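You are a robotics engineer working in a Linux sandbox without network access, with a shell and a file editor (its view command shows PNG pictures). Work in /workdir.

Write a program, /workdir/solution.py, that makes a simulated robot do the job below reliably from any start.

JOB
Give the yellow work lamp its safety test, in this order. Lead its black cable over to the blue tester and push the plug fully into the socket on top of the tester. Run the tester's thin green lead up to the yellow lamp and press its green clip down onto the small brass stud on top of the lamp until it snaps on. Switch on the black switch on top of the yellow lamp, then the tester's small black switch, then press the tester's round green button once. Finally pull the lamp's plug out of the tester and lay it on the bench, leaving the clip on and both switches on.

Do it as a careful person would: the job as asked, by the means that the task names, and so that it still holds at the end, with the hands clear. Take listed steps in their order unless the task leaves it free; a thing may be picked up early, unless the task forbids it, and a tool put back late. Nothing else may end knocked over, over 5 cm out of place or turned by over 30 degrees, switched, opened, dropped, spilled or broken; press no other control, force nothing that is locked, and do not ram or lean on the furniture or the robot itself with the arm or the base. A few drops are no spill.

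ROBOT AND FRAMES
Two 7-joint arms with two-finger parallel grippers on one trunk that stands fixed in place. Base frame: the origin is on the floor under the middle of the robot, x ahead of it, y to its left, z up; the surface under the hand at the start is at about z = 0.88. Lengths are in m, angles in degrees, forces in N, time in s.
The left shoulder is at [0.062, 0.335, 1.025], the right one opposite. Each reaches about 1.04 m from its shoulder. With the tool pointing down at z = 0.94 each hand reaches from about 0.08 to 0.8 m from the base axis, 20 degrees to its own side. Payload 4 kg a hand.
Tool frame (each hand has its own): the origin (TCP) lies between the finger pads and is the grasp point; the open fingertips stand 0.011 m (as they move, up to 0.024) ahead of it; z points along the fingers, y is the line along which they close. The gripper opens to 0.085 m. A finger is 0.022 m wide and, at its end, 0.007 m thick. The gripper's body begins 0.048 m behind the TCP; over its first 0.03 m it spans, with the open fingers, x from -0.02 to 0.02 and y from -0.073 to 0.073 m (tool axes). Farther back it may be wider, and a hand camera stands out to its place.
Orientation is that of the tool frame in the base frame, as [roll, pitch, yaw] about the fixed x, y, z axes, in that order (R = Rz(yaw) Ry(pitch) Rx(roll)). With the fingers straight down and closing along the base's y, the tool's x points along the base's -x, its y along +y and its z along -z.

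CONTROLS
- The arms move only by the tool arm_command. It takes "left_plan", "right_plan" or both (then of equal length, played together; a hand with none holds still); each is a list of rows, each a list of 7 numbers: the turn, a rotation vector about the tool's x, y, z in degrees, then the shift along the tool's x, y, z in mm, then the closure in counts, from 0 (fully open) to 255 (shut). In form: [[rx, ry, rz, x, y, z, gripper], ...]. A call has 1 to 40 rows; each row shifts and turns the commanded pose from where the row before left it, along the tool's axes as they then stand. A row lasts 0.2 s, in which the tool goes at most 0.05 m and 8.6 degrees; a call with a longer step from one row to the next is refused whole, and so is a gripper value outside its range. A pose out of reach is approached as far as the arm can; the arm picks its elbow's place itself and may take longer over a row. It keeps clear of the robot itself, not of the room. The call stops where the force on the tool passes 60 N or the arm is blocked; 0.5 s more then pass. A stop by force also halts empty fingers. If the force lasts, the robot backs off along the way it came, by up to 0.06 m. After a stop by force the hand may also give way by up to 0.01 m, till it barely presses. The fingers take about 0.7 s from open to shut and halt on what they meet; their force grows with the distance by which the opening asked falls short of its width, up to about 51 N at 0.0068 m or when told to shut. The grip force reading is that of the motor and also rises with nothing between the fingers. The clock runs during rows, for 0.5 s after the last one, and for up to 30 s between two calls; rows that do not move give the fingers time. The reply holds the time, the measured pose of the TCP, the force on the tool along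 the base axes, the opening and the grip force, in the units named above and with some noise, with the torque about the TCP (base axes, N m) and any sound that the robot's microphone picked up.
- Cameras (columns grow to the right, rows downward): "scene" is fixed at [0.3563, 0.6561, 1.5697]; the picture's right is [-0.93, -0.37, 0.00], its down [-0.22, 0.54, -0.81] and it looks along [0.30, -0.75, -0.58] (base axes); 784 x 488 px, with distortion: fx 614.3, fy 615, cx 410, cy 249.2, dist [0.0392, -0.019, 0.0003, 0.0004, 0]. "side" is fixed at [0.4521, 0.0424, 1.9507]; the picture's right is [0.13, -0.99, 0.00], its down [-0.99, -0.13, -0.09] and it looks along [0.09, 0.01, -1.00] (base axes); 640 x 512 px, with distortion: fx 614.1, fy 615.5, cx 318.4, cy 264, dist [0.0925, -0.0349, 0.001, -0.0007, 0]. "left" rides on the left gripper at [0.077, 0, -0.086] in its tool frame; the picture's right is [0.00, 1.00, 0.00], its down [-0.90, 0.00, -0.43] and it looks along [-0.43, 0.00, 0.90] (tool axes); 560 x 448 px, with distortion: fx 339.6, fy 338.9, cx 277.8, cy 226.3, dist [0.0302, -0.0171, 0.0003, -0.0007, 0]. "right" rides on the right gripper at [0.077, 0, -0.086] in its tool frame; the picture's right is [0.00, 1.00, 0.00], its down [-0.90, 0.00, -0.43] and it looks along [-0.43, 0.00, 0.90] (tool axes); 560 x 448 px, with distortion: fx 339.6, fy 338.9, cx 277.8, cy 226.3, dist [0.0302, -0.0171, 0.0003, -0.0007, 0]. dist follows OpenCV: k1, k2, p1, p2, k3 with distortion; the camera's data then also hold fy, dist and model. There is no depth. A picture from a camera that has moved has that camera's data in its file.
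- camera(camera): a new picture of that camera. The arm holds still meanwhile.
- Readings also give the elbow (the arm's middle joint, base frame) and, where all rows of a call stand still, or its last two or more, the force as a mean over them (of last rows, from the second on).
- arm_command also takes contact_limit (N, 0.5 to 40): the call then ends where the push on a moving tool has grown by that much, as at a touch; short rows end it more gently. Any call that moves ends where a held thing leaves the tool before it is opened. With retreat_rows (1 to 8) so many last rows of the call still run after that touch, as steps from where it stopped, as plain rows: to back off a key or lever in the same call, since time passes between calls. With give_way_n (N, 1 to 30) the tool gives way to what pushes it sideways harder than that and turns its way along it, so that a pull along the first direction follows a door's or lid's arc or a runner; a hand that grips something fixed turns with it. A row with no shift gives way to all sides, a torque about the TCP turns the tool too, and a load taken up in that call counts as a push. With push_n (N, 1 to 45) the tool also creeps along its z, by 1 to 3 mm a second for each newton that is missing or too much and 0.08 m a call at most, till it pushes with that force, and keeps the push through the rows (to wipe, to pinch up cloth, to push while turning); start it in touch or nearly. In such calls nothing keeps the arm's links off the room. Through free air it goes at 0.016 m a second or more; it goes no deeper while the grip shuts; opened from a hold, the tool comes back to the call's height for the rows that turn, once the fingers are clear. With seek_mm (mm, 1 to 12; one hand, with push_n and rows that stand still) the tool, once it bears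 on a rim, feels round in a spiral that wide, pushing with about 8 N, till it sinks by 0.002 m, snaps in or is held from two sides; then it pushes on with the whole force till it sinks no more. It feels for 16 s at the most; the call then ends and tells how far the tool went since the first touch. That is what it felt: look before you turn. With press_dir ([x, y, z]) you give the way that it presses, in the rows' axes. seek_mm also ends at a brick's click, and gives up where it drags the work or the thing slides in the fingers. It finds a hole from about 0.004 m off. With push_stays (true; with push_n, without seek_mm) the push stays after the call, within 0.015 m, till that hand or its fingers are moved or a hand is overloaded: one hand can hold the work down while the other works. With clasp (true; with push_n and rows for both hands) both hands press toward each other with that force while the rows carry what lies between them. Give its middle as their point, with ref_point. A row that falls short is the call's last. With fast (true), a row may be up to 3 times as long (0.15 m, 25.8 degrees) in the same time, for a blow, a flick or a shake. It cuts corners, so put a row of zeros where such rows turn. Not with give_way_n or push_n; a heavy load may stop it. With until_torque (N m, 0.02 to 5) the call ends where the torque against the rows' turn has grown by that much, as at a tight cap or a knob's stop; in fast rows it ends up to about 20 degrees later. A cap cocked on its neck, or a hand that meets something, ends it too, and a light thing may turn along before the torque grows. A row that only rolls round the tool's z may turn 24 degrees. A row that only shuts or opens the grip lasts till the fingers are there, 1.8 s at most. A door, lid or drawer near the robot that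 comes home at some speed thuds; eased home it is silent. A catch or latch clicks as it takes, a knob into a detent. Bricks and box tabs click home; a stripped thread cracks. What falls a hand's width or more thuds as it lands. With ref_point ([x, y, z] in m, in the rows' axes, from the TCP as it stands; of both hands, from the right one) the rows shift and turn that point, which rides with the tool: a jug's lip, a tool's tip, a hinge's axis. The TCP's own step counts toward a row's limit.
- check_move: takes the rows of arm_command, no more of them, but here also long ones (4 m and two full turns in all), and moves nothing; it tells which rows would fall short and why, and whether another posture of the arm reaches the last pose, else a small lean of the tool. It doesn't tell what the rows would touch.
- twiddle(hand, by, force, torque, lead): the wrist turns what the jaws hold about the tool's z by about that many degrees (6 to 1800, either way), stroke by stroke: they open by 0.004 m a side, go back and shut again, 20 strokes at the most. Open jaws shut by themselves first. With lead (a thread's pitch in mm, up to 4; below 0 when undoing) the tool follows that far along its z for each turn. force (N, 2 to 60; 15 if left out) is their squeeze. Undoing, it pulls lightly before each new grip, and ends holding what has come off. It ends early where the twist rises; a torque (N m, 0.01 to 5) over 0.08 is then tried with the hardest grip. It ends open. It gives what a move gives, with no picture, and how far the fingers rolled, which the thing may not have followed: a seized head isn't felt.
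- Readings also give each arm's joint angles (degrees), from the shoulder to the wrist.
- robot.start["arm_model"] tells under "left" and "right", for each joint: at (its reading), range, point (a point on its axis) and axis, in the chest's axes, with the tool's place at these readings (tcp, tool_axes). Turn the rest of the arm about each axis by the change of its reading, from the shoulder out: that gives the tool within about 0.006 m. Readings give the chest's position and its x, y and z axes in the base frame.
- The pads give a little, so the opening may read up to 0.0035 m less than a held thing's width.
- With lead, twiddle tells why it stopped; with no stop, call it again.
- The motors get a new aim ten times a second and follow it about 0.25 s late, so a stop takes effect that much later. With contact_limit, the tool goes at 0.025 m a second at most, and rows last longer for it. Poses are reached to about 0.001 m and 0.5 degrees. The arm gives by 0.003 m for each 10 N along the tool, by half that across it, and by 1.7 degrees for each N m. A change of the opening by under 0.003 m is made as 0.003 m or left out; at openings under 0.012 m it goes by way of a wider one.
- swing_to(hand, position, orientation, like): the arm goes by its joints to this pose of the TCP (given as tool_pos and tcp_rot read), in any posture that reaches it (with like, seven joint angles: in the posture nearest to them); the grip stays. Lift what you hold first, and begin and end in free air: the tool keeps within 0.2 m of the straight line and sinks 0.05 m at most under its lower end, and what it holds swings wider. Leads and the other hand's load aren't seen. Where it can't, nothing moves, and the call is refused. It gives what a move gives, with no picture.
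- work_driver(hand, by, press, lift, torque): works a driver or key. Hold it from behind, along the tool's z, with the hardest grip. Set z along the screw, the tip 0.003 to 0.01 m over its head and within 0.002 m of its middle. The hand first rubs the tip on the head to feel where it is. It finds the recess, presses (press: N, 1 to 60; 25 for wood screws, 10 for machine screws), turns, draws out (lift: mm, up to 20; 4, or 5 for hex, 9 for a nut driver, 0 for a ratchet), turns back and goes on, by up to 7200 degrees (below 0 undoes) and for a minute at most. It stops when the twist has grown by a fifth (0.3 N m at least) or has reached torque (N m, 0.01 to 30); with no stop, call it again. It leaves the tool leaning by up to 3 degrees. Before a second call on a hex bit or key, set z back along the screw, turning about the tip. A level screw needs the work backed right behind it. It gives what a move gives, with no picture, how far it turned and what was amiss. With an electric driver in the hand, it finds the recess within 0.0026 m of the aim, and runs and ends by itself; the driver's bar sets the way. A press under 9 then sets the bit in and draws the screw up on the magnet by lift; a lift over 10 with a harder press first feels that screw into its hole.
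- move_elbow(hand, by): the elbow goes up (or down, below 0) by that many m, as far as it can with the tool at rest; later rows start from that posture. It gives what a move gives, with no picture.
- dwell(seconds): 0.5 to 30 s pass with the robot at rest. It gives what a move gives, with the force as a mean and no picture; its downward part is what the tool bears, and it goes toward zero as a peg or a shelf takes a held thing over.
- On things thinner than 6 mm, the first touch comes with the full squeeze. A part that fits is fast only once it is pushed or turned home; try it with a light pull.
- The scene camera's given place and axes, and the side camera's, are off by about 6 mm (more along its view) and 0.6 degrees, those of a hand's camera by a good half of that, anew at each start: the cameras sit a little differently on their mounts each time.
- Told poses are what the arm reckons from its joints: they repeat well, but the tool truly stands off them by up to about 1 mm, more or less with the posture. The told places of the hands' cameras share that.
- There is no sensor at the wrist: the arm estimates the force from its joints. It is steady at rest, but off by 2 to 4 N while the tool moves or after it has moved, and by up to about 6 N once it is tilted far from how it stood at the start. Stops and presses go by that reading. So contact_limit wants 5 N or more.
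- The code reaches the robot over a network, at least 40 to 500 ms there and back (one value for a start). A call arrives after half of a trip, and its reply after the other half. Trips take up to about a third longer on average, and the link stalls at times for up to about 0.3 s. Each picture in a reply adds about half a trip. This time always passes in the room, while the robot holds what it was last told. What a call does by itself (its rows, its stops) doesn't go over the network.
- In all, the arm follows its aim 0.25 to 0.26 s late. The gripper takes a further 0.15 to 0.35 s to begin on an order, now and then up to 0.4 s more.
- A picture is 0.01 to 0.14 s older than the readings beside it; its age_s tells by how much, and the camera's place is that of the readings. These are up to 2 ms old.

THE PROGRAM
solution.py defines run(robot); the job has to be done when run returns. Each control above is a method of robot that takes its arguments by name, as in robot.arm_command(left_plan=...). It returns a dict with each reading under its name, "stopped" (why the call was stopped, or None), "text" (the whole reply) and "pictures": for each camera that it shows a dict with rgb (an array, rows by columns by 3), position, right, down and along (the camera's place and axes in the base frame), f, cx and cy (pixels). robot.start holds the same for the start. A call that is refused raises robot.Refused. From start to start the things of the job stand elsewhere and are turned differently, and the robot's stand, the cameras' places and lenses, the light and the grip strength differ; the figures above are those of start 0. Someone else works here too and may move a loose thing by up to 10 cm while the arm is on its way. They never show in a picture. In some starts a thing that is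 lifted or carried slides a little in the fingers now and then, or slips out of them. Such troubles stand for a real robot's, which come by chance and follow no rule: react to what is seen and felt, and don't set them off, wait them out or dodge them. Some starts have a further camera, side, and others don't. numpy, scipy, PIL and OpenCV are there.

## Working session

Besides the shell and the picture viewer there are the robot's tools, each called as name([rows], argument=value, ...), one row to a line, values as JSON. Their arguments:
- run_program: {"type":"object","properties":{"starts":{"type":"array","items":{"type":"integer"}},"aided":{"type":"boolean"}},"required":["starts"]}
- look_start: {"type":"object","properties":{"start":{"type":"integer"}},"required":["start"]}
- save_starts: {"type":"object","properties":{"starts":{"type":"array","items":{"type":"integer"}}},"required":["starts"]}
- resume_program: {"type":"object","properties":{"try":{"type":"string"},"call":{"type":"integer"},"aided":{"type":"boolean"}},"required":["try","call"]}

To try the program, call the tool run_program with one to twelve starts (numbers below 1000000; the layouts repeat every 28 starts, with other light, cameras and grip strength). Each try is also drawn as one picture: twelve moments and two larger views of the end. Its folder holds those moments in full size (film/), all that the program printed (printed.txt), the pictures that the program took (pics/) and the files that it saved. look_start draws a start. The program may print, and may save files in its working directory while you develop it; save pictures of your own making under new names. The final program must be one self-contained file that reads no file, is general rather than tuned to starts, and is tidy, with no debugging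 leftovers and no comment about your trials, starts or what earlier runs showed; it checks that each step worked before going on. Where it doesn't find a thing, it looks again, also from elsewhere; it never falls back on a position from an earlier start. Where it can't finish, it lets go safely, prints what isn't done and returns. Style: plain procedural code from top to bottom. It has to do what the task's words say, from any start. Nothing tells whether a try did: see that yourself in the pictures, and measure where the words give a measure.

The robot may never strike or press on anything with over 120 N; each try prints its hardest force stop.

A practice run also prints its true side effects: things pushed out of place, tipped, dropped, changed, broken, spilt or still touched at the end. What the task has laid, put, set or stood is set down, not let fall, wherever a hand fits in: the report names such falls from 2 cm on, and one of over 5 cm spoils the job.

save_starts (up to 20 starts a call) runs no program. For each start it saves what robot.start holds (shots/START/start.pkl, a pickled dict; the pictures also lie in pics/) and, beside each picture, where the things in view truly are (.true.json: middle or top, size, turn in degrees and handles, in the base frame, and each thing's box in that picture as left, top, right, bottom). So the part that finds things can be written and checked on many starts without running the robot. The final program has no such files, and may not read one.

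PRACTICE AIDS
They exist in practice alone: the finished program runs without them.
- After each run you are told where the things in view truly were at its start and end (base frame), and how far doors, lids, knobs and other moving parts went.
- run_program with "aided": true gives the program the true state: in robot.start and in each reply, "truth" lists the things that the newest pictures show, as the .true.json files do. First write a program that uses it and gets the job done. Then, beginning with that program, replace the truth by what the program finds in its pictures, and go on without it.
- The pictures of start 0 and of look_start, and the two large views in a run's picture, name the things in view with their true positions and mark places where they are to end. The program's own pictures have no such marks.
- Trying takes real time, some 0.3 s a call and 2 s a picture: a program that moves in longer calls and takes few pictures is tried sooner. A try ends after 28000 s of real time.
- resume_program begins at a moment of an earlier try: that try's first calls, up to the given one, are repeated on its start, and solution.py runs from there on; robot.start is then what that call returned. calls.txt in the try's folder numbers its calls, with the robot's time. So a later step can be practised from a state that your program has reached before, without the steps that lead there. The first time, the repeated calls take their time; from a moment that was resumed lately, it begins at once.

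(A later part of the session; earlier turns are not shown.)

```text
truly, at the start (base frame, m): yellow task lamp plug middle [0.813, -0.071, 0.902], turned 161.0 degrees; test outlet on top of the appliance tester middle [0.55, -0.195, 0.958], turned 90.0 degrees; yellow task lamp middle [0.409, 0.338, 0.967], turned 9.0 degrees; yellow task lamp switch middle [0.41, 0.333, 1.06], turned to -0.0 degrees (shut 0.0, open 60.0); appliance tester power switch middle [0.515, -0.035, 0.95], turned to -0.0 degrees (shut 0.0, open 60.0); appliance tester test button middle [0.52, -0.09, 0.944], slid to -0.0 (shut 0.0, open 0.004); voltage pen switch middle [0.367, -0.333, 0.908], turned to -0.0 degrees (shut 0.0, open 60.0); voltage pen middle [0.357, -0.385, 0.891], turned 170.0 degrees; heat gun dial middle [0.455, -0.6, 1.095], turned to 0.0 degrees (shut 0.0, open 120.0); electrician bench second drawer middle [0.476, -0.312, 0.762], slid to 0.0 (shut 0.0, open 0.34); earth test lead middle [0.409, -0.034, 0.883]; heat gun lead middle [0.712, -0.528, 1.041]; green earth clip middle [0.47, 0.12, 0.897], turned -90.0 degrees; ceiling rose middle [0.71, 0.21, 1.467], turned -88.0 degrees; white flex offcut middle [0.332, 0.025, 0.883]; red task lamp switch middle [0.595, 0.43, 1.06], turned to -0.0 degrees (shut 0.0, open 60.0)
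truly, at the end (base frame, m): yellow task lamp plug middle [0.72, -0.107, 0.902], turned 98.0 degrees; test outlet on top of the appliance tester middle [0.55, -0.195, 0.958], turned 90.0 degrees; yellow task lamp middle [0.415, 0.316, 0.967], turned -8.0 degrees; yellow task lamp switch middle [0.416, 0.32, 1.06], turned to 60.0 degrees (shut 0.0, open 60.0); appliance tester power switch middle [0.525, -0.035, 0.95], turned to 60.0 degrees (shut 0.0, open 60.0); appliance tester test button middle [0.52, -0.09, 0.944], slid to -0.0 (shut 0.0, open 0.004); green earth clip middle [0.455, 0.31, 1.071], turned -30.0 degrees; red task lamp switch middle [0.595, 0.43, 1.06], turned to -0.0 degrees (shut 0.0, open 60.0); heat gun dial middle [0.455, -0.6, 1.095], turned to 0.0 degrees (shut 0.0, open 120.0); ceiling rose middle [0.71, 0.41, 1.467], turned -89.0 degrees; ceiling rose middle [0.71, 0.31, 1.467], turned -89.0 degrees; red task lamp middle [0.6, 0.43, 0.967], turned -90.0 degrees; cross screwdriver middle [0.703, -0.25, 1.465], turned -92.0 degrees; voltage pen switch middle [0.367, -0.333, 0.908], turned to -0.0 degrees (shut 0.0, open 60.0); ceiling rose middle [0.71, 0.21, 1.467], turned -88.0 degrees; voltage pen middle [0.357, -0.385, 0.891], turned 170.0 degrees
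truly, parts that move: yellow task lamp switch turns from 0 (shut) to 60 (open) degrees: -0 at the start, -0 to 60 on the way, 60 at the end; appliance tester power switch turns from 0 (shut) to 60 (open) degrees: -0 at the start, -0 to 60 on the way, 60 at the end; appliance tester test button slides from 0 (shut) to 4 (open) mm: -0 at the start, -0 to 2.9 on the way, -0 at the end; voltage pen switch turns from 0 (shut) to 60 (open) degrees: -0 at the start, -0 to -0 on the way, -0 at the end; heat gun dial turns from 0 (shut) to 120 (open) degrees: 0 at the start, 0 to 0 on the way, 0 at the end; electrician bench second drawer slides from 0 (shut) to 340 (open) mm: 0 at the start, 0 to 0 on the way, 0 at the end; red task lamp switch turns from 0 (shut) to 60 (open) degrees: -0 at the start, -0 to -0 on the way, -0 at the end; electrician bench first drawer slides from 0 (shut) to 340 (open) mm: 0 at the start, 0 to 0 on the way, 0 at the end
Done: find the tester and the lamp
Done: plug the lamp into the tester
Done: keep both switches off till the clip is on
Done: snap the clip onto the stud
Done: keep both switches off till their turn
Done: switch the lamp on
Done: switch the tester on
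Done: press the test button
Done: unplug the lamp and lay the plug on the bench
Done: see that the clip and both switches are still on

start 470: the program ran to its end; ended at 272 s after 139 calls; force stops 0; side effects: none; picture: runs/060_start470/film.png
truly, at the start (base frame, m): yellow task lamp plug middle [0.833, -0.133, 0.902], turned -99.0 degrees; test outlet on top of the appliance tester middle [0.6, -0.195, 0.958], turned 90.0 degrees; yellow task lamp middle [0.846, 0.197, 0.967], turned -6.0 degrees; yellow task lamp switch middle [0.846, 0.192, 1.06], turned to -0.0 degrees (shut 0.0, open 60.0); appliance tester power switch middle [0.565, -0.035, 0.95], turned to -0.0 degrees (shut 0.0, open 60.0); appliance tester test button middle [0.57, -0.09, 0.944], slid to -0.0 (shut 0.0, open 0.004); voltage pen switch middle [0.417, -0.333, 0.908], turned to -0.0 degrees (shut 0.0, open 60.0); voltage pen middle [0.407, -0.385, 0.891], turned 170.0 degrees; red task lamp switch middle [0.645, 0.43, 1.06], turned to -0.0 degrees (shut 0.0, open 60.0); heat gun dial middle [0.505, -0.6, 1.095], turned to 0.0 degrees (shut 0.0, open 120.0); red task lamp middle [0.65, 0.43, 0.967], turned -90.0 degrees; green earth clip middle [0.52, 0.12, 0.897], turned -90.0 degrees; white flex offcut middle [0.382, 0.025, 0.883]; earth test lead middle [0.459, -0.034, 0.883]; electrician bench second drawer middle [0.526, -0.312, 0.762], slid to 0.0 (shut 0.0, open 0.34); electrician bench first drawer middle [0.526, 0.209, 0.762], slid to 0.0 (shut 0.0, open 0.34)
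truly, at the end (base frame, m): yellow task lamp plug middle [0.737, -0.028, 0.897], turned -72.0 degrees; test outlet on top of the appliance tester middle [0.6, -0.195, 0.958], turned 90.0 degrees; yellow task lamp middle [0.844, 0.194, 0.967], turned -7.0 degrees; yellow task lamp switch middle [0.845, 0.199, 1.06], turned to 60.0 degrees (shut 0.0, open 60.0); appliance tester power switch middle [0.575, -0.035, 0.95], turned to 60.0 degrees (shut 0.0, open 60.0); appliance tester test button middle [0.57, -0.09, 0.944], slid to -0.0 (shut 0.0, open 0.004); heat gun dial middle [0.505, -0.6, 1.095], turned to 0.0 degrees (shut 0.0, open 120.0); red task lamp switch middle [0.645, 0.43, 1.06], turned to -0.0 degrees (shut 0.0, open 60.0); voltage pen switch middle [0.417, -0.333, 0.908], turned to -0.0 degrees (shut 0.0, open 60.0); voltage pen middle [0.407, -0.385, 0.891], turned 170.0 degrees; red task lamp middle [0.65, 0.43, 0.967], turned -90.0 degrees; ceiling rose middle [0.76, 0.41, 1.467], turned -89.0 degrees; ceiling rose middle [0.76, 0.31, 1.467], turned -89.0 degrees; cross screwdriver middle [0.753, -0.25, 1.465], turned -92.0 degrees; ceiling rose middle [0.76, 0.21, 1.467], turned -88.0 degrees; heat gun lead middle [0.762, -0.528, 1.041]
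truly, parts that move: yellow task lamp switch turns from 0 (shut) to 60 (open) degrees: -0 at the start, -0 to 60 on the way, 60 at the end; appliance tester power switch turns from 0 (shut) to 60 (open) degrees: -0 at the start, -0 to 60 on the way, 60 at the end; appliance tester test button slides from 0 (shut) to 4 (open) mm: -0 at the start, -0 to 2.8 on the way, -0 at the end; voltage pen switch turns from 0 (shut) to 60 (open) degrees: -0 at the start, -0 to -0 on the way, -0 at the end; red task lamp switch turns from 0 (shut) to 60 (open) degrees: -0 at the start, -0 to -0 on the way, -0 at the end; heat gun dial turns from 0 (shut) to 120 (open) degrees: 0 at the start, 0 to 0 on the way, 0 at the end; electrician bench second drawer slides from 0 (shut) to 340 (open) mm: 0 at the start, 0 to 0 on the way, 0 at the end; electrician bench first drawer slides from 0 (shut) to 340 (open) mm: 0 at the start, 0 to 0 on the way, 0 at the end
Done: find the tester and the lamp
Done: plug the lamp into the tester
Done: keep both switches off till the clip is on
Done: snap the clip onto the stud
Done: keep both switches off till their turn
Done: switch the lamp on
Done: switch the tester on
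Done: press the test button
Done: unplug the lamp and lay the plug on the bench
Done: see that the clip and both switches are still on

start 471: the program ran to its end; ended at 280 s after 142 calls; force stops 0; side effects: none; picture: runs/060_start471/film.png
truly, at the start (base frame, m): yellow task lamp plug middle [0.782, -0.098, 0.902], turned -144.0 degrees; test outlet on top of the appliance tester middle [0.6, -0.195, 0.958], turned 90.0 degrees; yellow task lamp middle [0.477, 0.39, 0.967], turned 109.0 degrees; yellow task lamp switch middle [0.482, 0.392, 1.06], turned to -0.0 degrees (shut 0.0, open 60.0); appliance tester power switch middle [0.565, -0.035, 0.95], turned to -0.0 degrees (shut 0.0, open 60.0); appliance tester test button middle [0.57, -0.09, 0.944], slid to -0.0 (shut 0.0, open 0.004); voltage pen switch middle [0.417, -0.333, 0.908], turned to -0.0 degrees (shut 0.0, open 60.0); voltage pen middle [0.407, -0.385, 0.891], turned 170.0 degrees; earth test lead middle [0.459, -0.034, 0.883]; electrician bench second drawer middle [0.526, -0.312, 0.762], slid to 0.0 (shut 0.0, open 0.34); white flex offcut middle [0.382, 0.025, 0.883]; green earth clip middle [0.52, 0.12, 0.897], turned -90.0 degrees; heat gun lead middle [0.762, -0.528, 1.041]; yellow task lamp lead middle [0.523, 0.129, 0.89]
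truly, at the end (base frame, m): yellow task lamp plug middle [0.747, -0.054, 0.901], turned -108.0 degrees; test outlet on top of the appliance tester middle [0.6, -0.195, 0.958], turned 90.0 degrees; yellow task lamp middle [0.476, 0.389, 0.967], turned 108.0 degrees; yellow task lamp switch middle [0.471, 0.387, 1.06], turned to 60.0 degrees (shut 0.0, open 60.0); appliance tester power switch middle [0.575, -0.035, 0.95], turned to 59.8 degrees (shut 0.0, open 60.0); appliance tester test button middle [0.57, -0.09, 0.944], slid to -0.0 (shut 0.0, open 0.004); green earth clip middle [0.464, 0.427, 1.071], turned -51.0 degrees; heat gun dial middle [0.505, -0.6, 1.095], turned to 0.0 degrees (shut 0.0, open 120.0); red task lamp switch middle [0.645, 0.43, 1.06], turned to -0.0 degrees (shut 0.0, open 60.0); voltage pen switch middle [0.417, -0.333, 0.908], turned to -0.0 degrees (shut 0.0, open 60.0); voltage pen middle [0.407, -0.385, 0.891], turned 170.0 degrees; red task lamp middle [0.65, 0.43, 0.967], turned -90.0 degrees; ceiling rose middle [0.76, 0.41, 1.467], turned -89.0 degrees; ceiling rose middle [0.76, 0.31, 1.467], turned -89.0 degrees; box of cable clips middle [0.747, -0.442, 1.472], turned -92.0 degrees; cross screwdriver middle [0.753, -0.25, 1.465], turned -92.0 degrees
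truly, parts that move: yellow task lamp switch turns from 0 (shut) to 60 (open) degrees: -0 at the start, -0 to 60 on the way, 60 at the end; appliance tester power switch turns from 0 (shut) to 60 (open) degrees: -0 at the start, -0 to 60 on the way, 59.8 at the end; appliance tester test button slides from 0 (shut) to 4 (open) mm: -0 at the start, -0 to 3.3 on the way, -0 at the end; voltage pen switch turns from 0 (shut) to 60 (open) degrees: -0 at the start, -0 to -0 on the way, -0 at the end; electrician bench second drawer slides from 0 (shut) to 340 (open) mm: 0 at the start, 0 to 0 on the way, 0 at the end; red task lamp switch turns from 0 (shut) to 60 (open) degrees: -0 at the start, -0 to -0 on the way, -0 at the end; heat gun dial turns from 0 (shut) to 120 (open) degrees: 0 at the start, 0 to 0 on the way, 0 at the end; electrician bench first drawer slides from 0 (shut) to 340 (open) mm: 0 at the start, 0 to 0 on the way, 0 at the end
Done: find the tester and the lamp
Done: plug the lamp into the tester
Done: keep both switches off till the clip is on
Done: snap the clip onto the stud
Done: keep both switches off till their turn
Done: switch the lamp on
Done: switch the tester on
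Done: press the test button
Done: unplug the lamp and lay the plug on the bench
Done: see that the clip and both switches are still on
```

```bash
cd /workdir; python3 /tmp/early.py runs/060*; cat > /tmp/last2.py <<'E'
import sys,glob,os
from PIL import Image, ImageDraw
runs=sys.argv[1:]; W,H,n=300,240,3
sheet=Image.new('RGB',(W*n*2,H*((len(runs)+1)//2)))
for r,run in enumerate(runs):
    for c,p in enumerate(sorted(glob.glob(f'{run}/pics/*.png'))[-n:]):
        im=Image.open(p).convert('RGB').resize((W,H)); ImageDraw.Draw(im).text((4,4),run[-3:]+' '+os.path.basename(p),fill=(0,255,255))
        sheet.paste(im,((r%2*n+c)*W,r//2*H))
sheet.save('/tmp/a.png')
E
python3 /tmp/last2.py runs/060*; head -5 runs/060_start468/calls.txt | cut -c1-200; for d in runs/059* runs/060*; do echo -n "${d##*start}:$(grep -c 'left the tool' $d/calls.txt) "; done
```

```text
060_start460 ok blank 98 ready 188 test 199
060_start461 ok blank 121 ready 224 test 231
060_start462 ok blank 112 ready 222 test 235
060_start463 ok blank 226 ready 274 test 279
060_start464 ok blank 152 ready 223 test 236
060_start465 ok blank 79 ready 189 test 194
060_start466 ok blank 31 ready 208 test 214
060_start467 ok blank 191 ready 299 test 305
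060_start468 ok blank 396 ready 548 test 553
060_start469 ok blank 85 ready 200 test 205
060_start470 ok blank 33 ready 9999 test 208
060_start471 ok blank 101 ready 201 test 212
1 1.4 s arm_command
2 10.3 s swing_to
3 18.1 s swing_to
4 18.2 s camera
5 18.3 s camera
448:0 449:0 450:0 451:0 452:0 453:0 454:0 455:0 456:0 457:0 458:0 459:0 460:0 461:0 462:0 463:0 464:0 465:0 466:0 467:0 468:0 469:0 470:0 471:0 
```

View /tmp/a.png

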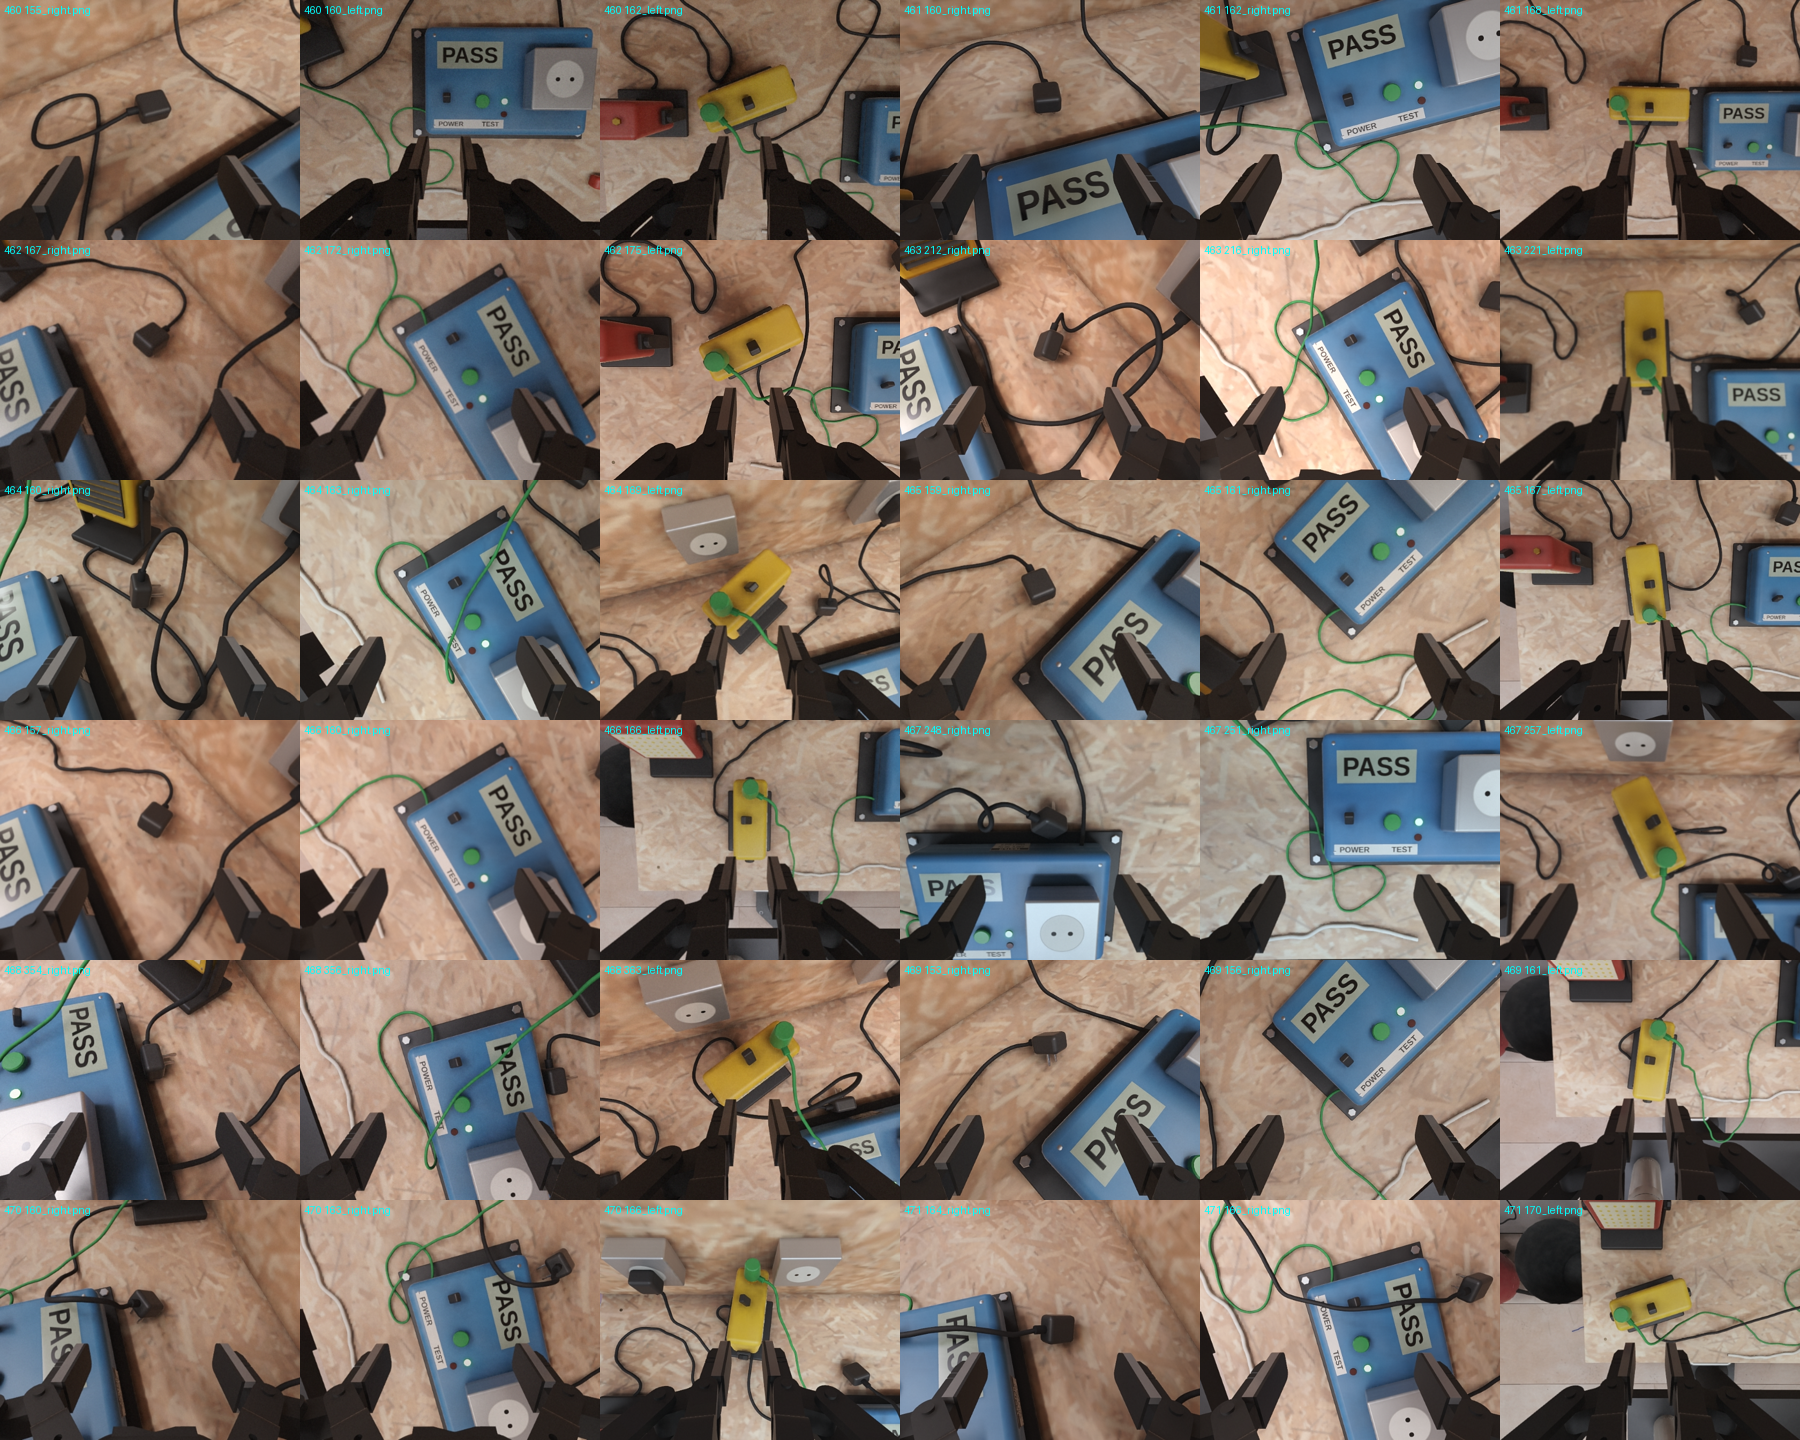

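View /workdir/runs/060_start468/film.png

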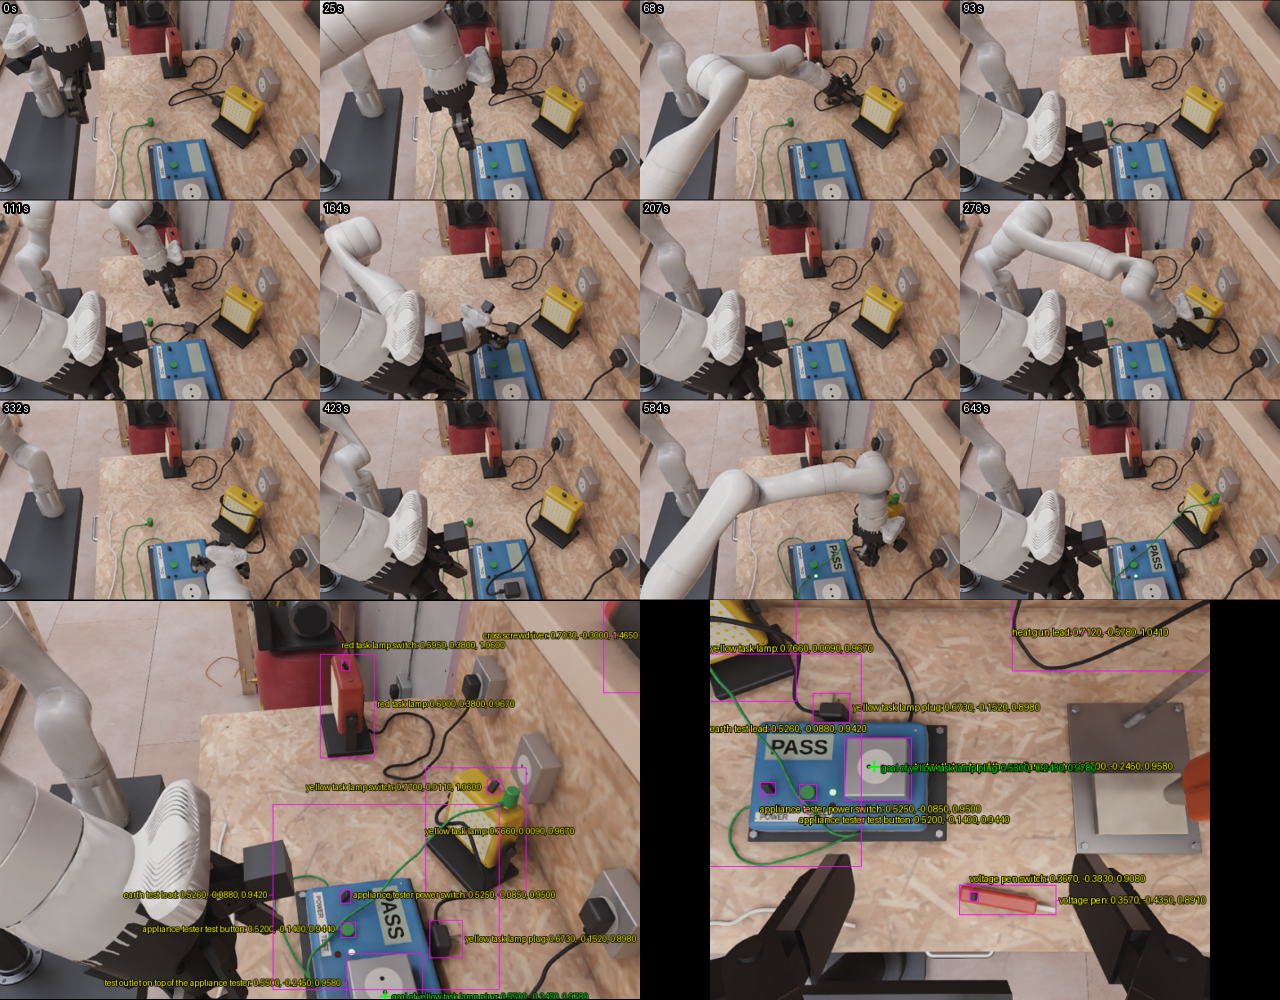

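run_program(starts=[472,473,474,475,480,481,487,491,492,495,496,498])

```text
start 472: the program ran to its end; ended at 345 s after 143 calls; force stops 0; side effects: none; picture: runs/061_start472/film.png
truly, at the start (base frame, m): yellow task lamp plug middle [0.875, -0.052, 0.902], turned -25.0 degrees; test outlet on top of the appliance tester middle [0.6, -0.195, 0.958], turned 90.0 degrees; yellow task lamp middle [0.665, 0.234, 0.967], turned 127.0 degrees; yellow task lamp switch middle [0.669, 0.237, 1.06], turned to -0.0 degrees (shut 0.0, open 60.0); appliance tester power switch middle [0.565, -0.035, 0.95], turned to -0.0 degrees (shut 0.0, open 60.0); appliance tester test button middle [0.57, -0.09, 0.944], slid to -0.0 (shut 0.0, open 0.004); voltage pen switch middle [0.417, -0.333, 0.908], turned to -0.0 degrees (shut 0.0, open 60.0); voltage pen middle [0.407, -0.385, 0.891], turned 170.0 degrees; heat gun dial middle [0.505, -0.6, 1.095], turned to 0.0 degrees (shut 0.0, open 120.0); earth test lead middle [0.459, -0.034, 0.883]; electrician bench second drawer middle [0.526, -0.312, 0.762], slid to 0.0 (shut 0.0, open 0.34); white flex offcut middle [0.382, 0.025, 0.883]; green earth clip middle [0.52, 0.12, 0.897], turned -90.0 degrees; heat gun lead middle [0.762, -0.528, 1.041]
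truly, at the end (base frame, m): yellow task lamp plug middle [0.754, -0.032, 0.9], turned 45.0 degrees; test outlet on top of the appliance tester middle [0.6, -0.195, 0.958], turned 90.0 degrees; yellow task lamp middle [0.665, 0.235, 0.967], turned 138.0 degrees; yellow task lamp switch middle [0.662, 0.231, 1.06], turned to 60.0 degrees (shut 0.0, open 60.0); appliance tester power switch middle [0.575, -0.035, 0.95], turned to 60.0 degrees (shut 0.0, open 60.0); appliance tester test button middle [0.57, -0.09, 0.944], slid to -0.0 (shut 0.0, open 0.004); heat gun dial middle [0.505, -0.6, 1.095], turned to 0.0 degrees (shut 0.0, open 120.0); green earth clip middle [0.635, 0.262, 1.071], turned -39.0 degrees; red task lamp switch middle [0.645, 0.43, 1.06], turned to -0.0 degrees (shut 0.0, open 60.0); voltage pen switch middle [0.417, -0.333, 0.908], turned to -0.0 degrees (shut 0.0, open 60.0); voltage pen middle [0.407, -0.385, 0.891], turned 170.0 degrees; red task lamp middle [0.65, 0.43, 0.967], turned -90.0 degrees; ceiling rose middle [0.76, 0.41, 1.467], turned -89.0 degrees; ceiling rose middle [0.76, 0.31, 1.467], turned -89.0 degrees; cross screwdriver middle [0.753, -0.25, 1.465], turned -92.0 degrees; ceiling rose middle [0.76, 0.21, 1.467], turned -88.0 degrees
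truly, parts that move: yellow task lamp switch turns from 0 (shut) to 60 (open) degrees: -0 at the start, -0 to 60 on the way, 60 at the end; appliance tester power switch turns from 0 (shut) to 60 (open) degrees: -0 at the start, -0 to 60 on the way, 60 at the end; appliance tester test button slides from 0 (shut) to 4 (open) mm: -0 at the start, -0 to 3.6 on the way, -0 at the end; voltage pen switch turns from 0 (shut) to 60 (open) degrees: -0 at the start, -0 to -0 on the way, -0 at the end; heat gun dial turns from 0 (shut) to 120 (open) degrees: 0 at the start, 0 to 0 on the way, 0 at the end; electrician bench second drawer slides from 0 (shut) to 340 (open) mm: 0 at the start, 0 to 0 on the way, 0 at the end; red task lamp switch turns from 0 (shut) to 60 (open) degrees: -0 at the start, -0 to -0 on the way, -0 at the end; electrician bench first drawer slides from 0 (shut) to 340 (open) mm: 0 at the start, 0 to 0 on the way, 0 at the end
Done: find the tester and the lamp
Done: plug the lamp into the tester
Done: keep both switches off till the clip is on
Done: snap the clip onto the stud
Done: keep both switches off till their turn
Done: switch the lamp on
Done: switch the tester on
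Done: press the test button
Done: unplug the lamp and lay the plug on the bench
Done: see that the clip and both switches are still on

start 473: the program ran to its end; ended at 288 s after 152 calls; force stops 0; side effects: none; picture: runs/061_start473/film.png
truly, at the start (base frame, m): yellow task lamp plug middle [0.9, -0.088, 0.902], turned -109.0 degrees; test outlet on top of the appliance tester middle [0.65, -0.245, 0.958], turned 90.0 degrees; yellow task lamp middle [0.526, 0.259, 0.967], turned 91.0 degrees; yellow task lamp switch middle [0.531, 0.259, 1.06], turned to -0.0 degrees (shut 0.0, open 60.0); appliance tester power switch middle [0.615, -0.085, 0.95], turned to -0.0 degrees (shut 0.0, open 60.0); appliance tester test button middle [0.62, -0.14, 0.944], slid to -0.0 (shut 0.0, open 0.004); voltage pen switch middle [0.467, -0.383, 0.908], turned to -0.0 degrees (shut 0.0, open 60.0); voltage pen middle [0.457, -0.435, 0.891], turned 170.0 degrees; red task lamp switch middle [0.695, 0.38, 1.06], turned to -0.0 degrees (shut 0.0, open 60.0); red task lamp middle [0.7, 0.38, 0.967], turned -90.0 degrees; earth test lead middle [0.509, -0.084, 0.883]; white flex offcut middle [0.432, -0.025, 0.883]; green earth clip middle [0.57, 0.07, 0.897], turned -90.0 degrees; yellow task lamp lead middle [0.647, 0.146, 0.894]; electrician bench second drawer middle [0.576, -0.362, 0.762], slid to 0.0 (shut 0.0, open 0.34)
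truly, at the end (base frame, m): yellow task lamp plug middle [0.793, -0.144, 0.899], turned -67.0 degrees; test outlet on top of the appliance tester middle [0.65, -0.245, 0.958], turned 90.0 degrees; yellow task lamp middle [0.527, 0.259, 0.967], turned 97.0 degrees; yellow task lamp switch middle [0.522, 0.258, 1.06], turned to 60.0 degrees (shut 0.0, open 60.0); appliance tester power switch middle [0.625, -0.085, 0.95], turned to 60.0 degrees (shut 0.0, open 60.0); appliance tester test button middle [0.62, -0.14, 0.944], slid to -0.0 (shut 0.0, open 0.004); green earth clip middle [0.522, 0.298, 1.071], turned -44.0 degrees; red task lamp switch middle [0.695, 0.38, 1.06], turned to -0.0 degrees (shut 0.0, open 60.0); voltage pen switch middle [0.467, -0.383, 0.908], turned to -0.0 degrees (shut 0.0, open 60.0); voltage pen middle [0.457, -0.435, 0.891], turned 170.0 degrees; red task lamp middle [0.7, 0.38, 0.967], turned -90.0 degrees; cross screwdriver middle [0.803, -0.3, 1.465], turned -92.0 degrees; ceiling rose middle [0.81, 0.36, 1.467], turned -89.0 degrees; ceiling rose middle [0.81, 0.26, 1.467], turned -89.0 degrees
truly, parts that move: yellow task lamp switch turns from 0 (shut) to 60 (open) degrees: -0 at the start, -0 to 60 on the way, 60 at the end; appliance tester power switch turns from 0 (shut) to 60 (open) degrees: -0 at the start, -0 to 60 on the way, 60 at the end; appliance tester test button slides from 0 (shut) to 4 (open) mm: -0 at the start, -0 to 2.4 on the way, -0 at the end; voltage pen switch turns from 0 (shut) to 60 (open) degrees: -0 at the start, -0 to -0 on the way, -0 at the end; red task lamp switch turns from 0 (shut) to 60 (open) degrees: -0 at the start, -0 to -0 on the way, -0 at the end; electrician bench second drawer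 slides from 0 (shut) to 340 (open) mm: 0 at the start, 0 to 0 on the way, 0 at the end; electrician bench first drawer slides from 0 (shut) to 340 (open) mm: 0 at the start, 0 to 0 on the way, 0 at the end
Done: find the tester and the lamp
Done: plug the lamp into the tester
Done: keep both switches off till the clip is on
Done: snap the clip onto the stud
Done: keep both switches off till their turn
Done: switch the lamp on
Done: switch the tester on
Done: press the test button
Done: unplug the lamp and lay the plug on the bench
Done: see that the clip and both switches are still on

start 474: the program ran to its end; ended at 307 s after 143 calls; force stops 0; side effects: none; picture: runs/061_start474/film.png
truly, at the start (base frame, m): yellow task lamp plug middle [0.735, 0.128, 0.902], turned -115.0 degrees; test outlet on top of the appliance tester middle [0.55, -0.245, 0.958], turned 90.0 degrees; yellow task lamp middle [0.529, 0.165, 0.967], turned -178.0 degrees; yellow task lamp switch middle [0.529, 0.17, 1.06], turned to -0.0 degrees (shut 0.0, open 60.0); appliance tester power switch middle [0.515, -0.085, 0.95], turned to -0.0 degrees (shut 0.0, open 60.0); appliance tester test button middle [0.52, -0.14, 0.944], slid to -0.0 (shut 0.0, open 0.004); voltage pen switch middle [0.367, -0.383, 0.908], turned to -0.0 degrees (shut 0.0, open 60.0); voltage pen middle [0.357, -0.435, 0.891], turned 170.0 degrees; heat gun dial middle [0.455, -0.65, 1.095], turned to 0.0 degrees (shut 0.0, open 120.0); earth test lead middle [0.409, -0.084, 0.883]; electrician bench second drawer middle [0.476, -0.362, 0.762], slid to 0.0 (shut 0.0, open 0.34); white flex offcut middle [0.332, -0.025, 0.883]; red task lamp switch middle [0.595, 0.38, 1.06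], turned to -0.0 degrees (shut 0.0, open 60.0); ceiling rose middle [0.71, 0.16, 1.467], turned -88.0 degrees; green earth clip middle [0.47, 0.07, 0.897], turned -90.0 degrees; ceiling rose middle [0.71, 0.26, 1.467], turned -89.0 degrees
truly, at the end (base frame, m): yellow task lamp plug middle [0.699, -0.076, 0.902], turned 152.0 degrees; test outlet on top of the appliance tester middle [0.55, -0.245, 0.958], turned 90.0 degrees; yellow task lamp middle [0.529, 0.166, 0.967], turned -177.0 degrees; yellow task lamp switch middle [0.529, 0.161, 1.06], turned to 60.0 degrees (shut 0.0, open 60.0); appliance tester power switch middle [0.525, -0.085, 0.95], turned to 60.0 degrees (shut 0.0, open 60.0); appliance tester test button middle [0.52, -0.14, 0.944], slid to -0.0 (shut 0.0, open 0.004); red task lamp switch middle [0.595, 0.38, 1.06], turned to -0.0 degrees (shut 0.0, open 60.0); green earth clip middle [0.489, 0.164, 1.071], turned -32.0 degrees; heat gun dial middle [0.455, -0.65, 1.095], turned to 0.0 degrees (shut 0.0, open 120.0); ceiling rose middle [0.71, 0.36, 1.467], turned -89.0 degrees; red task lamp middle [0.6, 0.38, 0.967], turned -90.0 degrees; ceiling rose middle [0.71, 0.26, 1.467], turned -89.0 degrees; voltage pen switch middle [0.367, -0.383, 0.908], turned to -0.0 degrees (shut 0.0, open 60.0); voltage pen middle [0.357, -0.435, 0.891], turned 170.0 degrees; ceiling rose middle [0.71, 0.16, 1.467], turned -88.0 degrees; heat gun lead middle [0.712, -0.578, 1.041]
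truly, parts that move: yellow task lamp switch turns from 0 (shut) to 60 (open) degrees: -0 at the start, -0 to 60 on the way, 60 at the end; appliance tester power switch turns from 0 (shut) to 60 (open) degrees: -0 at the start, -0 to 60 on the way, 60 at the end; appliance tester test button slides from 0 (shut) to 4 (open) mm: -0 at the start, -0 to 3.6 on the way, -0 at the end; voltage pen switch turns from 0 (shut) to 60 (open) degrees: -0 at the start, -0 to -0 on the way, -0 at the end; heat gun dial turns from 0 (shut) to 120 (open) degrees: 0 at the start, 0 to 0 on the way, 0 at the end; electrician bench second drawer slides from 0 (shut) to 340 (open) mm: 0 at the start, 0 to 0 on the way, 0 at the end; red task lamp switch turns from 0 (shut) to 60 (open) degrees: -0 at the start, -0 to -0 on the way, -0 at the end; electrician bench first drawer slides from 0 (shut) to 340 (open) mm: 0 at the start, 0 to 0 on the way, 0 at the end
Done: find the tester and the lamp
Done: plug the lamp into the tester
Done: keep both switches off till the clip is on
Done: snap the clip onto the stud
Done: keep both switches off till their turn
Done: switch the lamp on
Done: switch the tester on
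Done: press the test button
Done: unplug the lamp and lay the plug on the bench
Done: see that the clip and both switches are still on

start 475: the program ran to its end; ended at 276 s after 140 calls; force stops 0; side effects: none; picture: runs/061_start475/film.png
truly, at the start (base frame, m): yellow task lamp plug middle [0.865, 0.073, 0.902], turned 24.0 degrees; test outlet on top of the appliance tester middle [0.6, -0.195, 0.958], turned 90.0 degrees; yellow task lamp middle [0.498, 0.218, 0.967], turned 169.0 degrees; yellow task lamp switch middle [0.499, 0.223, 1.06], turned to -0.0 degrees (shut 0.0, open 60.0); appliance tester power switch middle [0.565, -0.035, 0.95], turned to -0.0 degrees (shut 0.0, open 60.0); appliance tester test button middle [0.57, -0.09, 0.944], slid to -0.0 (shut 0.0, open 0.004); voltage pen switch middle [0.417, -0.333, 0.908], turned to -0.0 degrees (shut 0.0, open 60.0); voltage pen middle [0.407, -0.385, 0.891], turned 170.0 degrees; earth test lead middle [0.459, -0.034, 0.883]; electrician bench second drawer middle [0.526, -0.312, 0.762], slid to 0.0 (shut 0.0, open 0.34); white flex offcut middle [0.382, 0.025, 0.883]; green earth clip middle [0.52, 0.12, 0.897], turned -90.0 degrees; heat gun lead middle [0.762, -0.528, 1.041]
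truly, at the end (base frame, m): yellow task lamp plug middle [0.747, 0.024, 0.902], turned 75.0 degrees; test outlet on top of the appliance tester middle [0.6, -0.195, 0.958], turned 90.0 degrees; yellow task lamp middle [0.498, 0.219, 0.967], turned 169.0 degrees; yellow task lamp switch middle [0.497, 0.214, 1.06], turned to 60.0 degrees (shut 0.0, open 60.0); appliance tester power switch middle [0.575, -0.035, 0.95], turned to 60.0 degrees (shut 0.0, open 60.0); appliance tester test button middle [0.57, -0.09, 0.944], slid to -0.0 (shut 0.0, open 0.004); green earth clip middle [0.459, 0.226, 1.071], turned -11.0 degrees; heat gun dial middle [0.505, -0.6, 1.095], turned to 0.0 degrees (shut 0.0, open 120.0); red task lamp switch middle [0.645, 0.43, 1.06], turned to -0.0 degrees (shut 0.0, open 60.0); voltage pen switch middle [0.417, -0.333, 0.908], turned to -0.0 degrees (shut 0.0, open 60.0); voltage pen middle [0.407, -0.385, 0.891], turned 170.0 degrees; red task lamp middle [0.65, 0.43, 0.967], turned -90.0 degrees; ceiling rose middle [0.76, 0.31, 1.467], turned -89.0 degrees; ceiling rose middle [0.76, 0.41, 1.467], turned -89.0 degrees; cross screwdriver middle [0.753, -0.25, 1.465], turned -92.0 degrees; ceiling rose middle [0.76, 0.21, 1.467], turned -88.0 degrees
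truly, parts that move: yellow task lamp switch turns from 0 (shut) to 60 (open) degrees: -0 at the start, -0 to 60 on the way, 60 at the end; appliance tester power switch turns from 0 (shut) to 60 (open) degrees: -0 at the start, -0 to 60 on the way, 60 at the end; appliance tester test button slides from 0 (shut) to 4 (open) mm: -0 at the start, -0 to 3.6 on the way, -0 at the end; voltage pen switch turns from 0 (shut) to 60 (open) degrees: -0 at the start, -0 to -0 on the way, -0 at the end; electrician bench second drawer slides from 0 (shut) to 340 (open) mm: 0 at the start, 0 to 0 on the way, 0 at the end; red task lamp switch turns from 0 (shut) to 60 (open) degrees: -0 at the start, -0 to -0 on the way, -0 at the end; electrician bench first drawer slides from 0 (shut) to 340 (open) mm: 0 at the start, 0 to 0 on the way, 0 at the end; heat gun dial turns from 0 (shut) to 120 (open) degrees: 0 at the start, 0 to 0 on the way, 0 at the end
Done: find the tester and the lamp
Done: plug the lamp into the tester
Done: keep both switches off till the clip is on
Done: snap the clip onto the stud
Done: keep both switches off till their turn
Done: switch the lamp on
Done: switch the tester on
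Done: press the test button
Done: unplug the lamp and lay the plug on the bench
Done: see that the clip and both switches are still on

start 480: the program ran to its end; ended at 341 s after 160 calls; force stops 0; side effects: none; picture: runs/061_start480/film.png
truly, at the start (base frame, m): yellow task lamp plug middle [0.752, 0.047, 0.902], turned 173.0 degrees; test outlet on top of the appliance tester middle [0.55, -0.145, 0.958], turned 90.0 degrees; yellow task lamp middle [0.614, 0.165, 0.967], turned -173.0 degrees; yellow task lamp switch middle [0.613, 0.17, 1.06], turned to -0.0 degrees (shut 0.0, open 60.0); appliance tester power switch middle [0.515, 0.015, 0.95], turned to -0.0 degrees (shut 0.0, open 60.0); appliance tester test button middle [0.52, -0.04, 0.944], slid to -0.0 (shut 0.0, open 0.004); voltage pen switch middle [0.367, -0.283, 0.908], turned to -0.0 degrees (shut 0.0, open 60.0); heat gun dial middle [0.455, -0.55, 1.095], turned to 0.0 degrees (shut 0.0, open 120.0); voltage pen middle [0.357, -0.335, 0.891], turned 170.0 degrees; heat gun lead middle [0.712, -0.478, 1.041]; electrician bench second drawer middle [0.476, -0.262, 0.762], slid to 0.0 (shut 0.0, open 0.34); green earth clip middle [0.47, 0.17, 0.897], turned -90.0 degrees; white flex offcut middle [0.332, 0.075, 0.883]; earth test lead middle [0.409, 0.016, 0.883]; ceiling rose middle [0.71, 0.26, 1.467], turned -88.0 degrees; hank of earth sleeving middle [0.717, 0.125, 1.461], turned -90.0 degrees
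truly, at the end (base frame, m): yellow task lamp plug middle [0.727, -0.014, 0.902], turned 80.0 degrees; test outlet on top of the appliance tester middle [0.55, -0.145, 0.958], turned 90.0 degrees; yellow task lamp middle [0.616, 0.163, 0.967], turned -172.0 degrees; yellow task lamp switch middle [0.617, 0.158, 1.06], turned to 60.0 degrees (shut 0.0, open 60.0); appliance tester power switch middle [0.525, 0.015, 0.95], turned to 60.0 degrees (shut 0.0, open 60.0); appliance tester test button middle [0.52, -0.04, 0.944], slid to -0.0 (shut 0.0, open 0.004); heat gun dial middle [0.455, -0.55, 1.095], turned to 0.0 degrees (shut 0.0, open 120.0); green earth clip middle [0.576, 0.158, 1.071], turned -30.0 degrees; ceiling rose middle [0.71, 0.36, 1.467], turned -89.0 degrees; ceiling rose middle [0.71, 0.26, 1.467], turned -88.0 degrees; ceiling rose middle [0.71, 0.46, 1.467], turned -89.0 degrees; red task lamp middle [0.6, 0.48, 0.967], turned -90.0 degrees; voltage pen switch middle [0.367, -0.283, 0.908], turned to -0.0 degrees (shut 0.0, open 60.0); cross screwdriver middle [0.703, -0.2, 1.465], turned -92.0 degrees; voltage pen middle [0.357, -0.335, 0.891], turned 170.0 degrees; heat gun lead middle [0.712, -0.478, 1.041]
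truly, parts that move: yellow task lamp switch turns from 0 (shut) to 60 (open) degrees: -0 at the start, -0 to 60 on the way, 60 at the end; appliance tester power switch turns from 0 (shut) to 60 (open) degrees: -0 at the start, -0 to 60 on the way, 60 at the end; appliance tester test button slides from 0 (shut) to 4 (open) mm: -0 at the start, -0 to 2.5 on the way, -0 at the end; voltage pen switch turns from 0 (shut) to 60 (open) degrees: -0 at the start, -0 to -0 on the way, -0 at the end; heat gun dial turns from 0 (shut) to 120 (open) degrees: 0 at the start, 0 to 0 on the way, 0 at the end; electrician bench second drawer slides from 0 (shut) to 340 (open) mm: 0 at the start, 0 to 0 on the way, 0 at the end; red task lamp switch turns from 0 (shut) to 60 (open) degrees: -0 at the start, -0 to -0 on the way, -0 at the end; electrician bench first drawer slides from 0 (shut) to 340 (open) mm: 0 at the start, 0 to 0 on the way, 0 at the end
Done: find the tester and the lamp
Done: plug the lamp into the tester
Done: keep both switches off till the clip is on
Done: snap the clip onto the stud
Done: keep both switches off till their turn
Done: switch the lamp on
Done: switch the tester on
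Done: press the test button
Done: unplug the lamp and lay the plug on the bench
Done: see that the clip and both switches are still on

start 481: the program ran to its end; ended at 280 s after 132 calls; force stops 0; side effects: none; picture: runs/061_start481/film.png
truly, at the start (base frame, m): yellow task lamp plug middle [0.786, -0.051, 0.902], turned -103.0 degrees; test outlet on top of the appliance tester middle [0.55, -0.245, 0.958], turned 90.0 degrees; yellow task lamp middle [0.434, 0.33, 0.967], turned -139.0 degrees; yellow task lamp switch middle [0.431, 0.334, 1.06], turned to -0.0 degrees (shut 0.0, open 60.0); appliance tester power switch middle [0.515, -0.085, 0.95], turned to -0.0 degrees (shut 0.0, open 60.0); appliance tester test button middle [0.52, -0.14, 0.944], slid to -0.0 (shut 0.0, open 0.004); voltage pen switch middle [0.367, -0.383, 0.908], turned to -0.0 degrees (shut 0.0, open 60.0); voltage pen middle [0.357, -0.435, 0.891], turned 170.0 degrees; heat gun dial middle [0.455, -0.65, 1.095], turned to 0.0 degrees (shut 0.0, open 120.0); earth test lead middle [0.409, -0.084, 0.883]; electrician bench second drawer middle [0.476, -0.362, 0.762], slid to 0.0 (shut 0.0, open 0.34); red task lamp switch middle [0.595, 0.38, 1.06], turned to -0.0 degrees (shut 0.0, open 60.0); white flex offcut middle [0.332, -0.025, 0.883]; heat gun lead middle [0.712, -0.578, 1.041]; green earth clip middle [0.47, 0.07, 0.897], turned -90.0 degrees; ceiling rose middle [0.71, 0.16, 1.467], turned -88.0 degrees
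truly, at the end (base frame, m): yellow task lamp plug middle [0.704, -0.137, 0.9], turned -106.0 degrees; test outlet on top of the appliance tester middle [0.55, -0.245, 0.958], turned 90.0 degrees; yellow task lamp middle [0.433, 0.33, 0.967], turned -139.0 degrees; yellow task lamp switch middle [0.437, 0.326, 1.06], turned to 60.0 degrees (shut 0.0, open 60.0); appliance tester power switch middle [0.525, -0.085, 0.95], turned to 60.0 degrees (shut 0.0, open 60.0); appliance tester test button middle [0.52, -0.14, 0.944], slid to -0.0 (shut 0.0, open 0.004); green earth clip middle [0.403, 0.304, 1.071], turned -31.0 degrees; red task lamp switch middle [0.595, 0.38, 1.06], turned to -0.0 degrees (shut 0.0, open 60.0); heat gun dial middle [0.455, -0.65, 1.095], turned to 0.0 degrees (shut 0.0, open 120.0); ceiling rose middle [0.71, 0.36, 1.467], turned -89.0 degrees; red task lamp middle [0.6, 0.38, 0.967], turned -90.0 degrees; ceiling rose middle [0.71, 0.26, 1.467], turned -89.0 degrees; voltage pen switch middle [0.367, -0.383, 0.908], turned to -0.0 degrees (shut 0.0, open 60.0); voltage pen middle [0.357, -0.435, 0.891], turned 170.0 degrees; ceiling rose middle [0.71, 0.16, 1.467], turned -88.0 degrees; heat gun lead middle [0.712, -0.578, 1.041]
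truly, parts that move: yellow task lamp switch turns from 0 (shut) to 60 (open) degrees: -0 at the start, -0 to 60 on the way, 60 at the end; appliance tester power switch turns from 0 (shut) to 60 (open) degrees: -0 at the start, -0 to 60 on the way, 60 at the end; appliance tester test button slides from 0 (shut) to 4 (open) mm: -0 at the start, -0 to 2.8 on the way, -0 at the end; voltage pen switch turns from 0 (shut) to 60 (open) degrees: -0 at the start, -0 to -0 on the way, -0 at the end; heat gun dial turns from 0 (shut) to 120 (open) degrees: 0 at the start, 0 to 0 on the way, 0 at the end; electrician bench second drawer slides from 0 (shut) to 340 (open) mm: 0 at the start, 0 to 0 on the way, 0 at the end; red task lamp switch turns from 0 (shut) to 60 (open) degrees: -0 at the start, -0 to -0 on the way, -0 at the end; electrician bench first drawer slides from 0 (shut) to 340 (open) mm: 0 at the start, 0 to 0 on the way, 0 at the end
Done: find the tester and the lamp
Done: plug the lamp into the tester
Done: keep both switches off till the clip is on
Done: snap the clip onto the stud
Done: keep both switches off till their turn
Done: switch the lamp on
Done: switch the tester on
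Done: press the test button
Done: unplug the lamp and lay the plug on the bench
Done: see that the clip and both switches are still on

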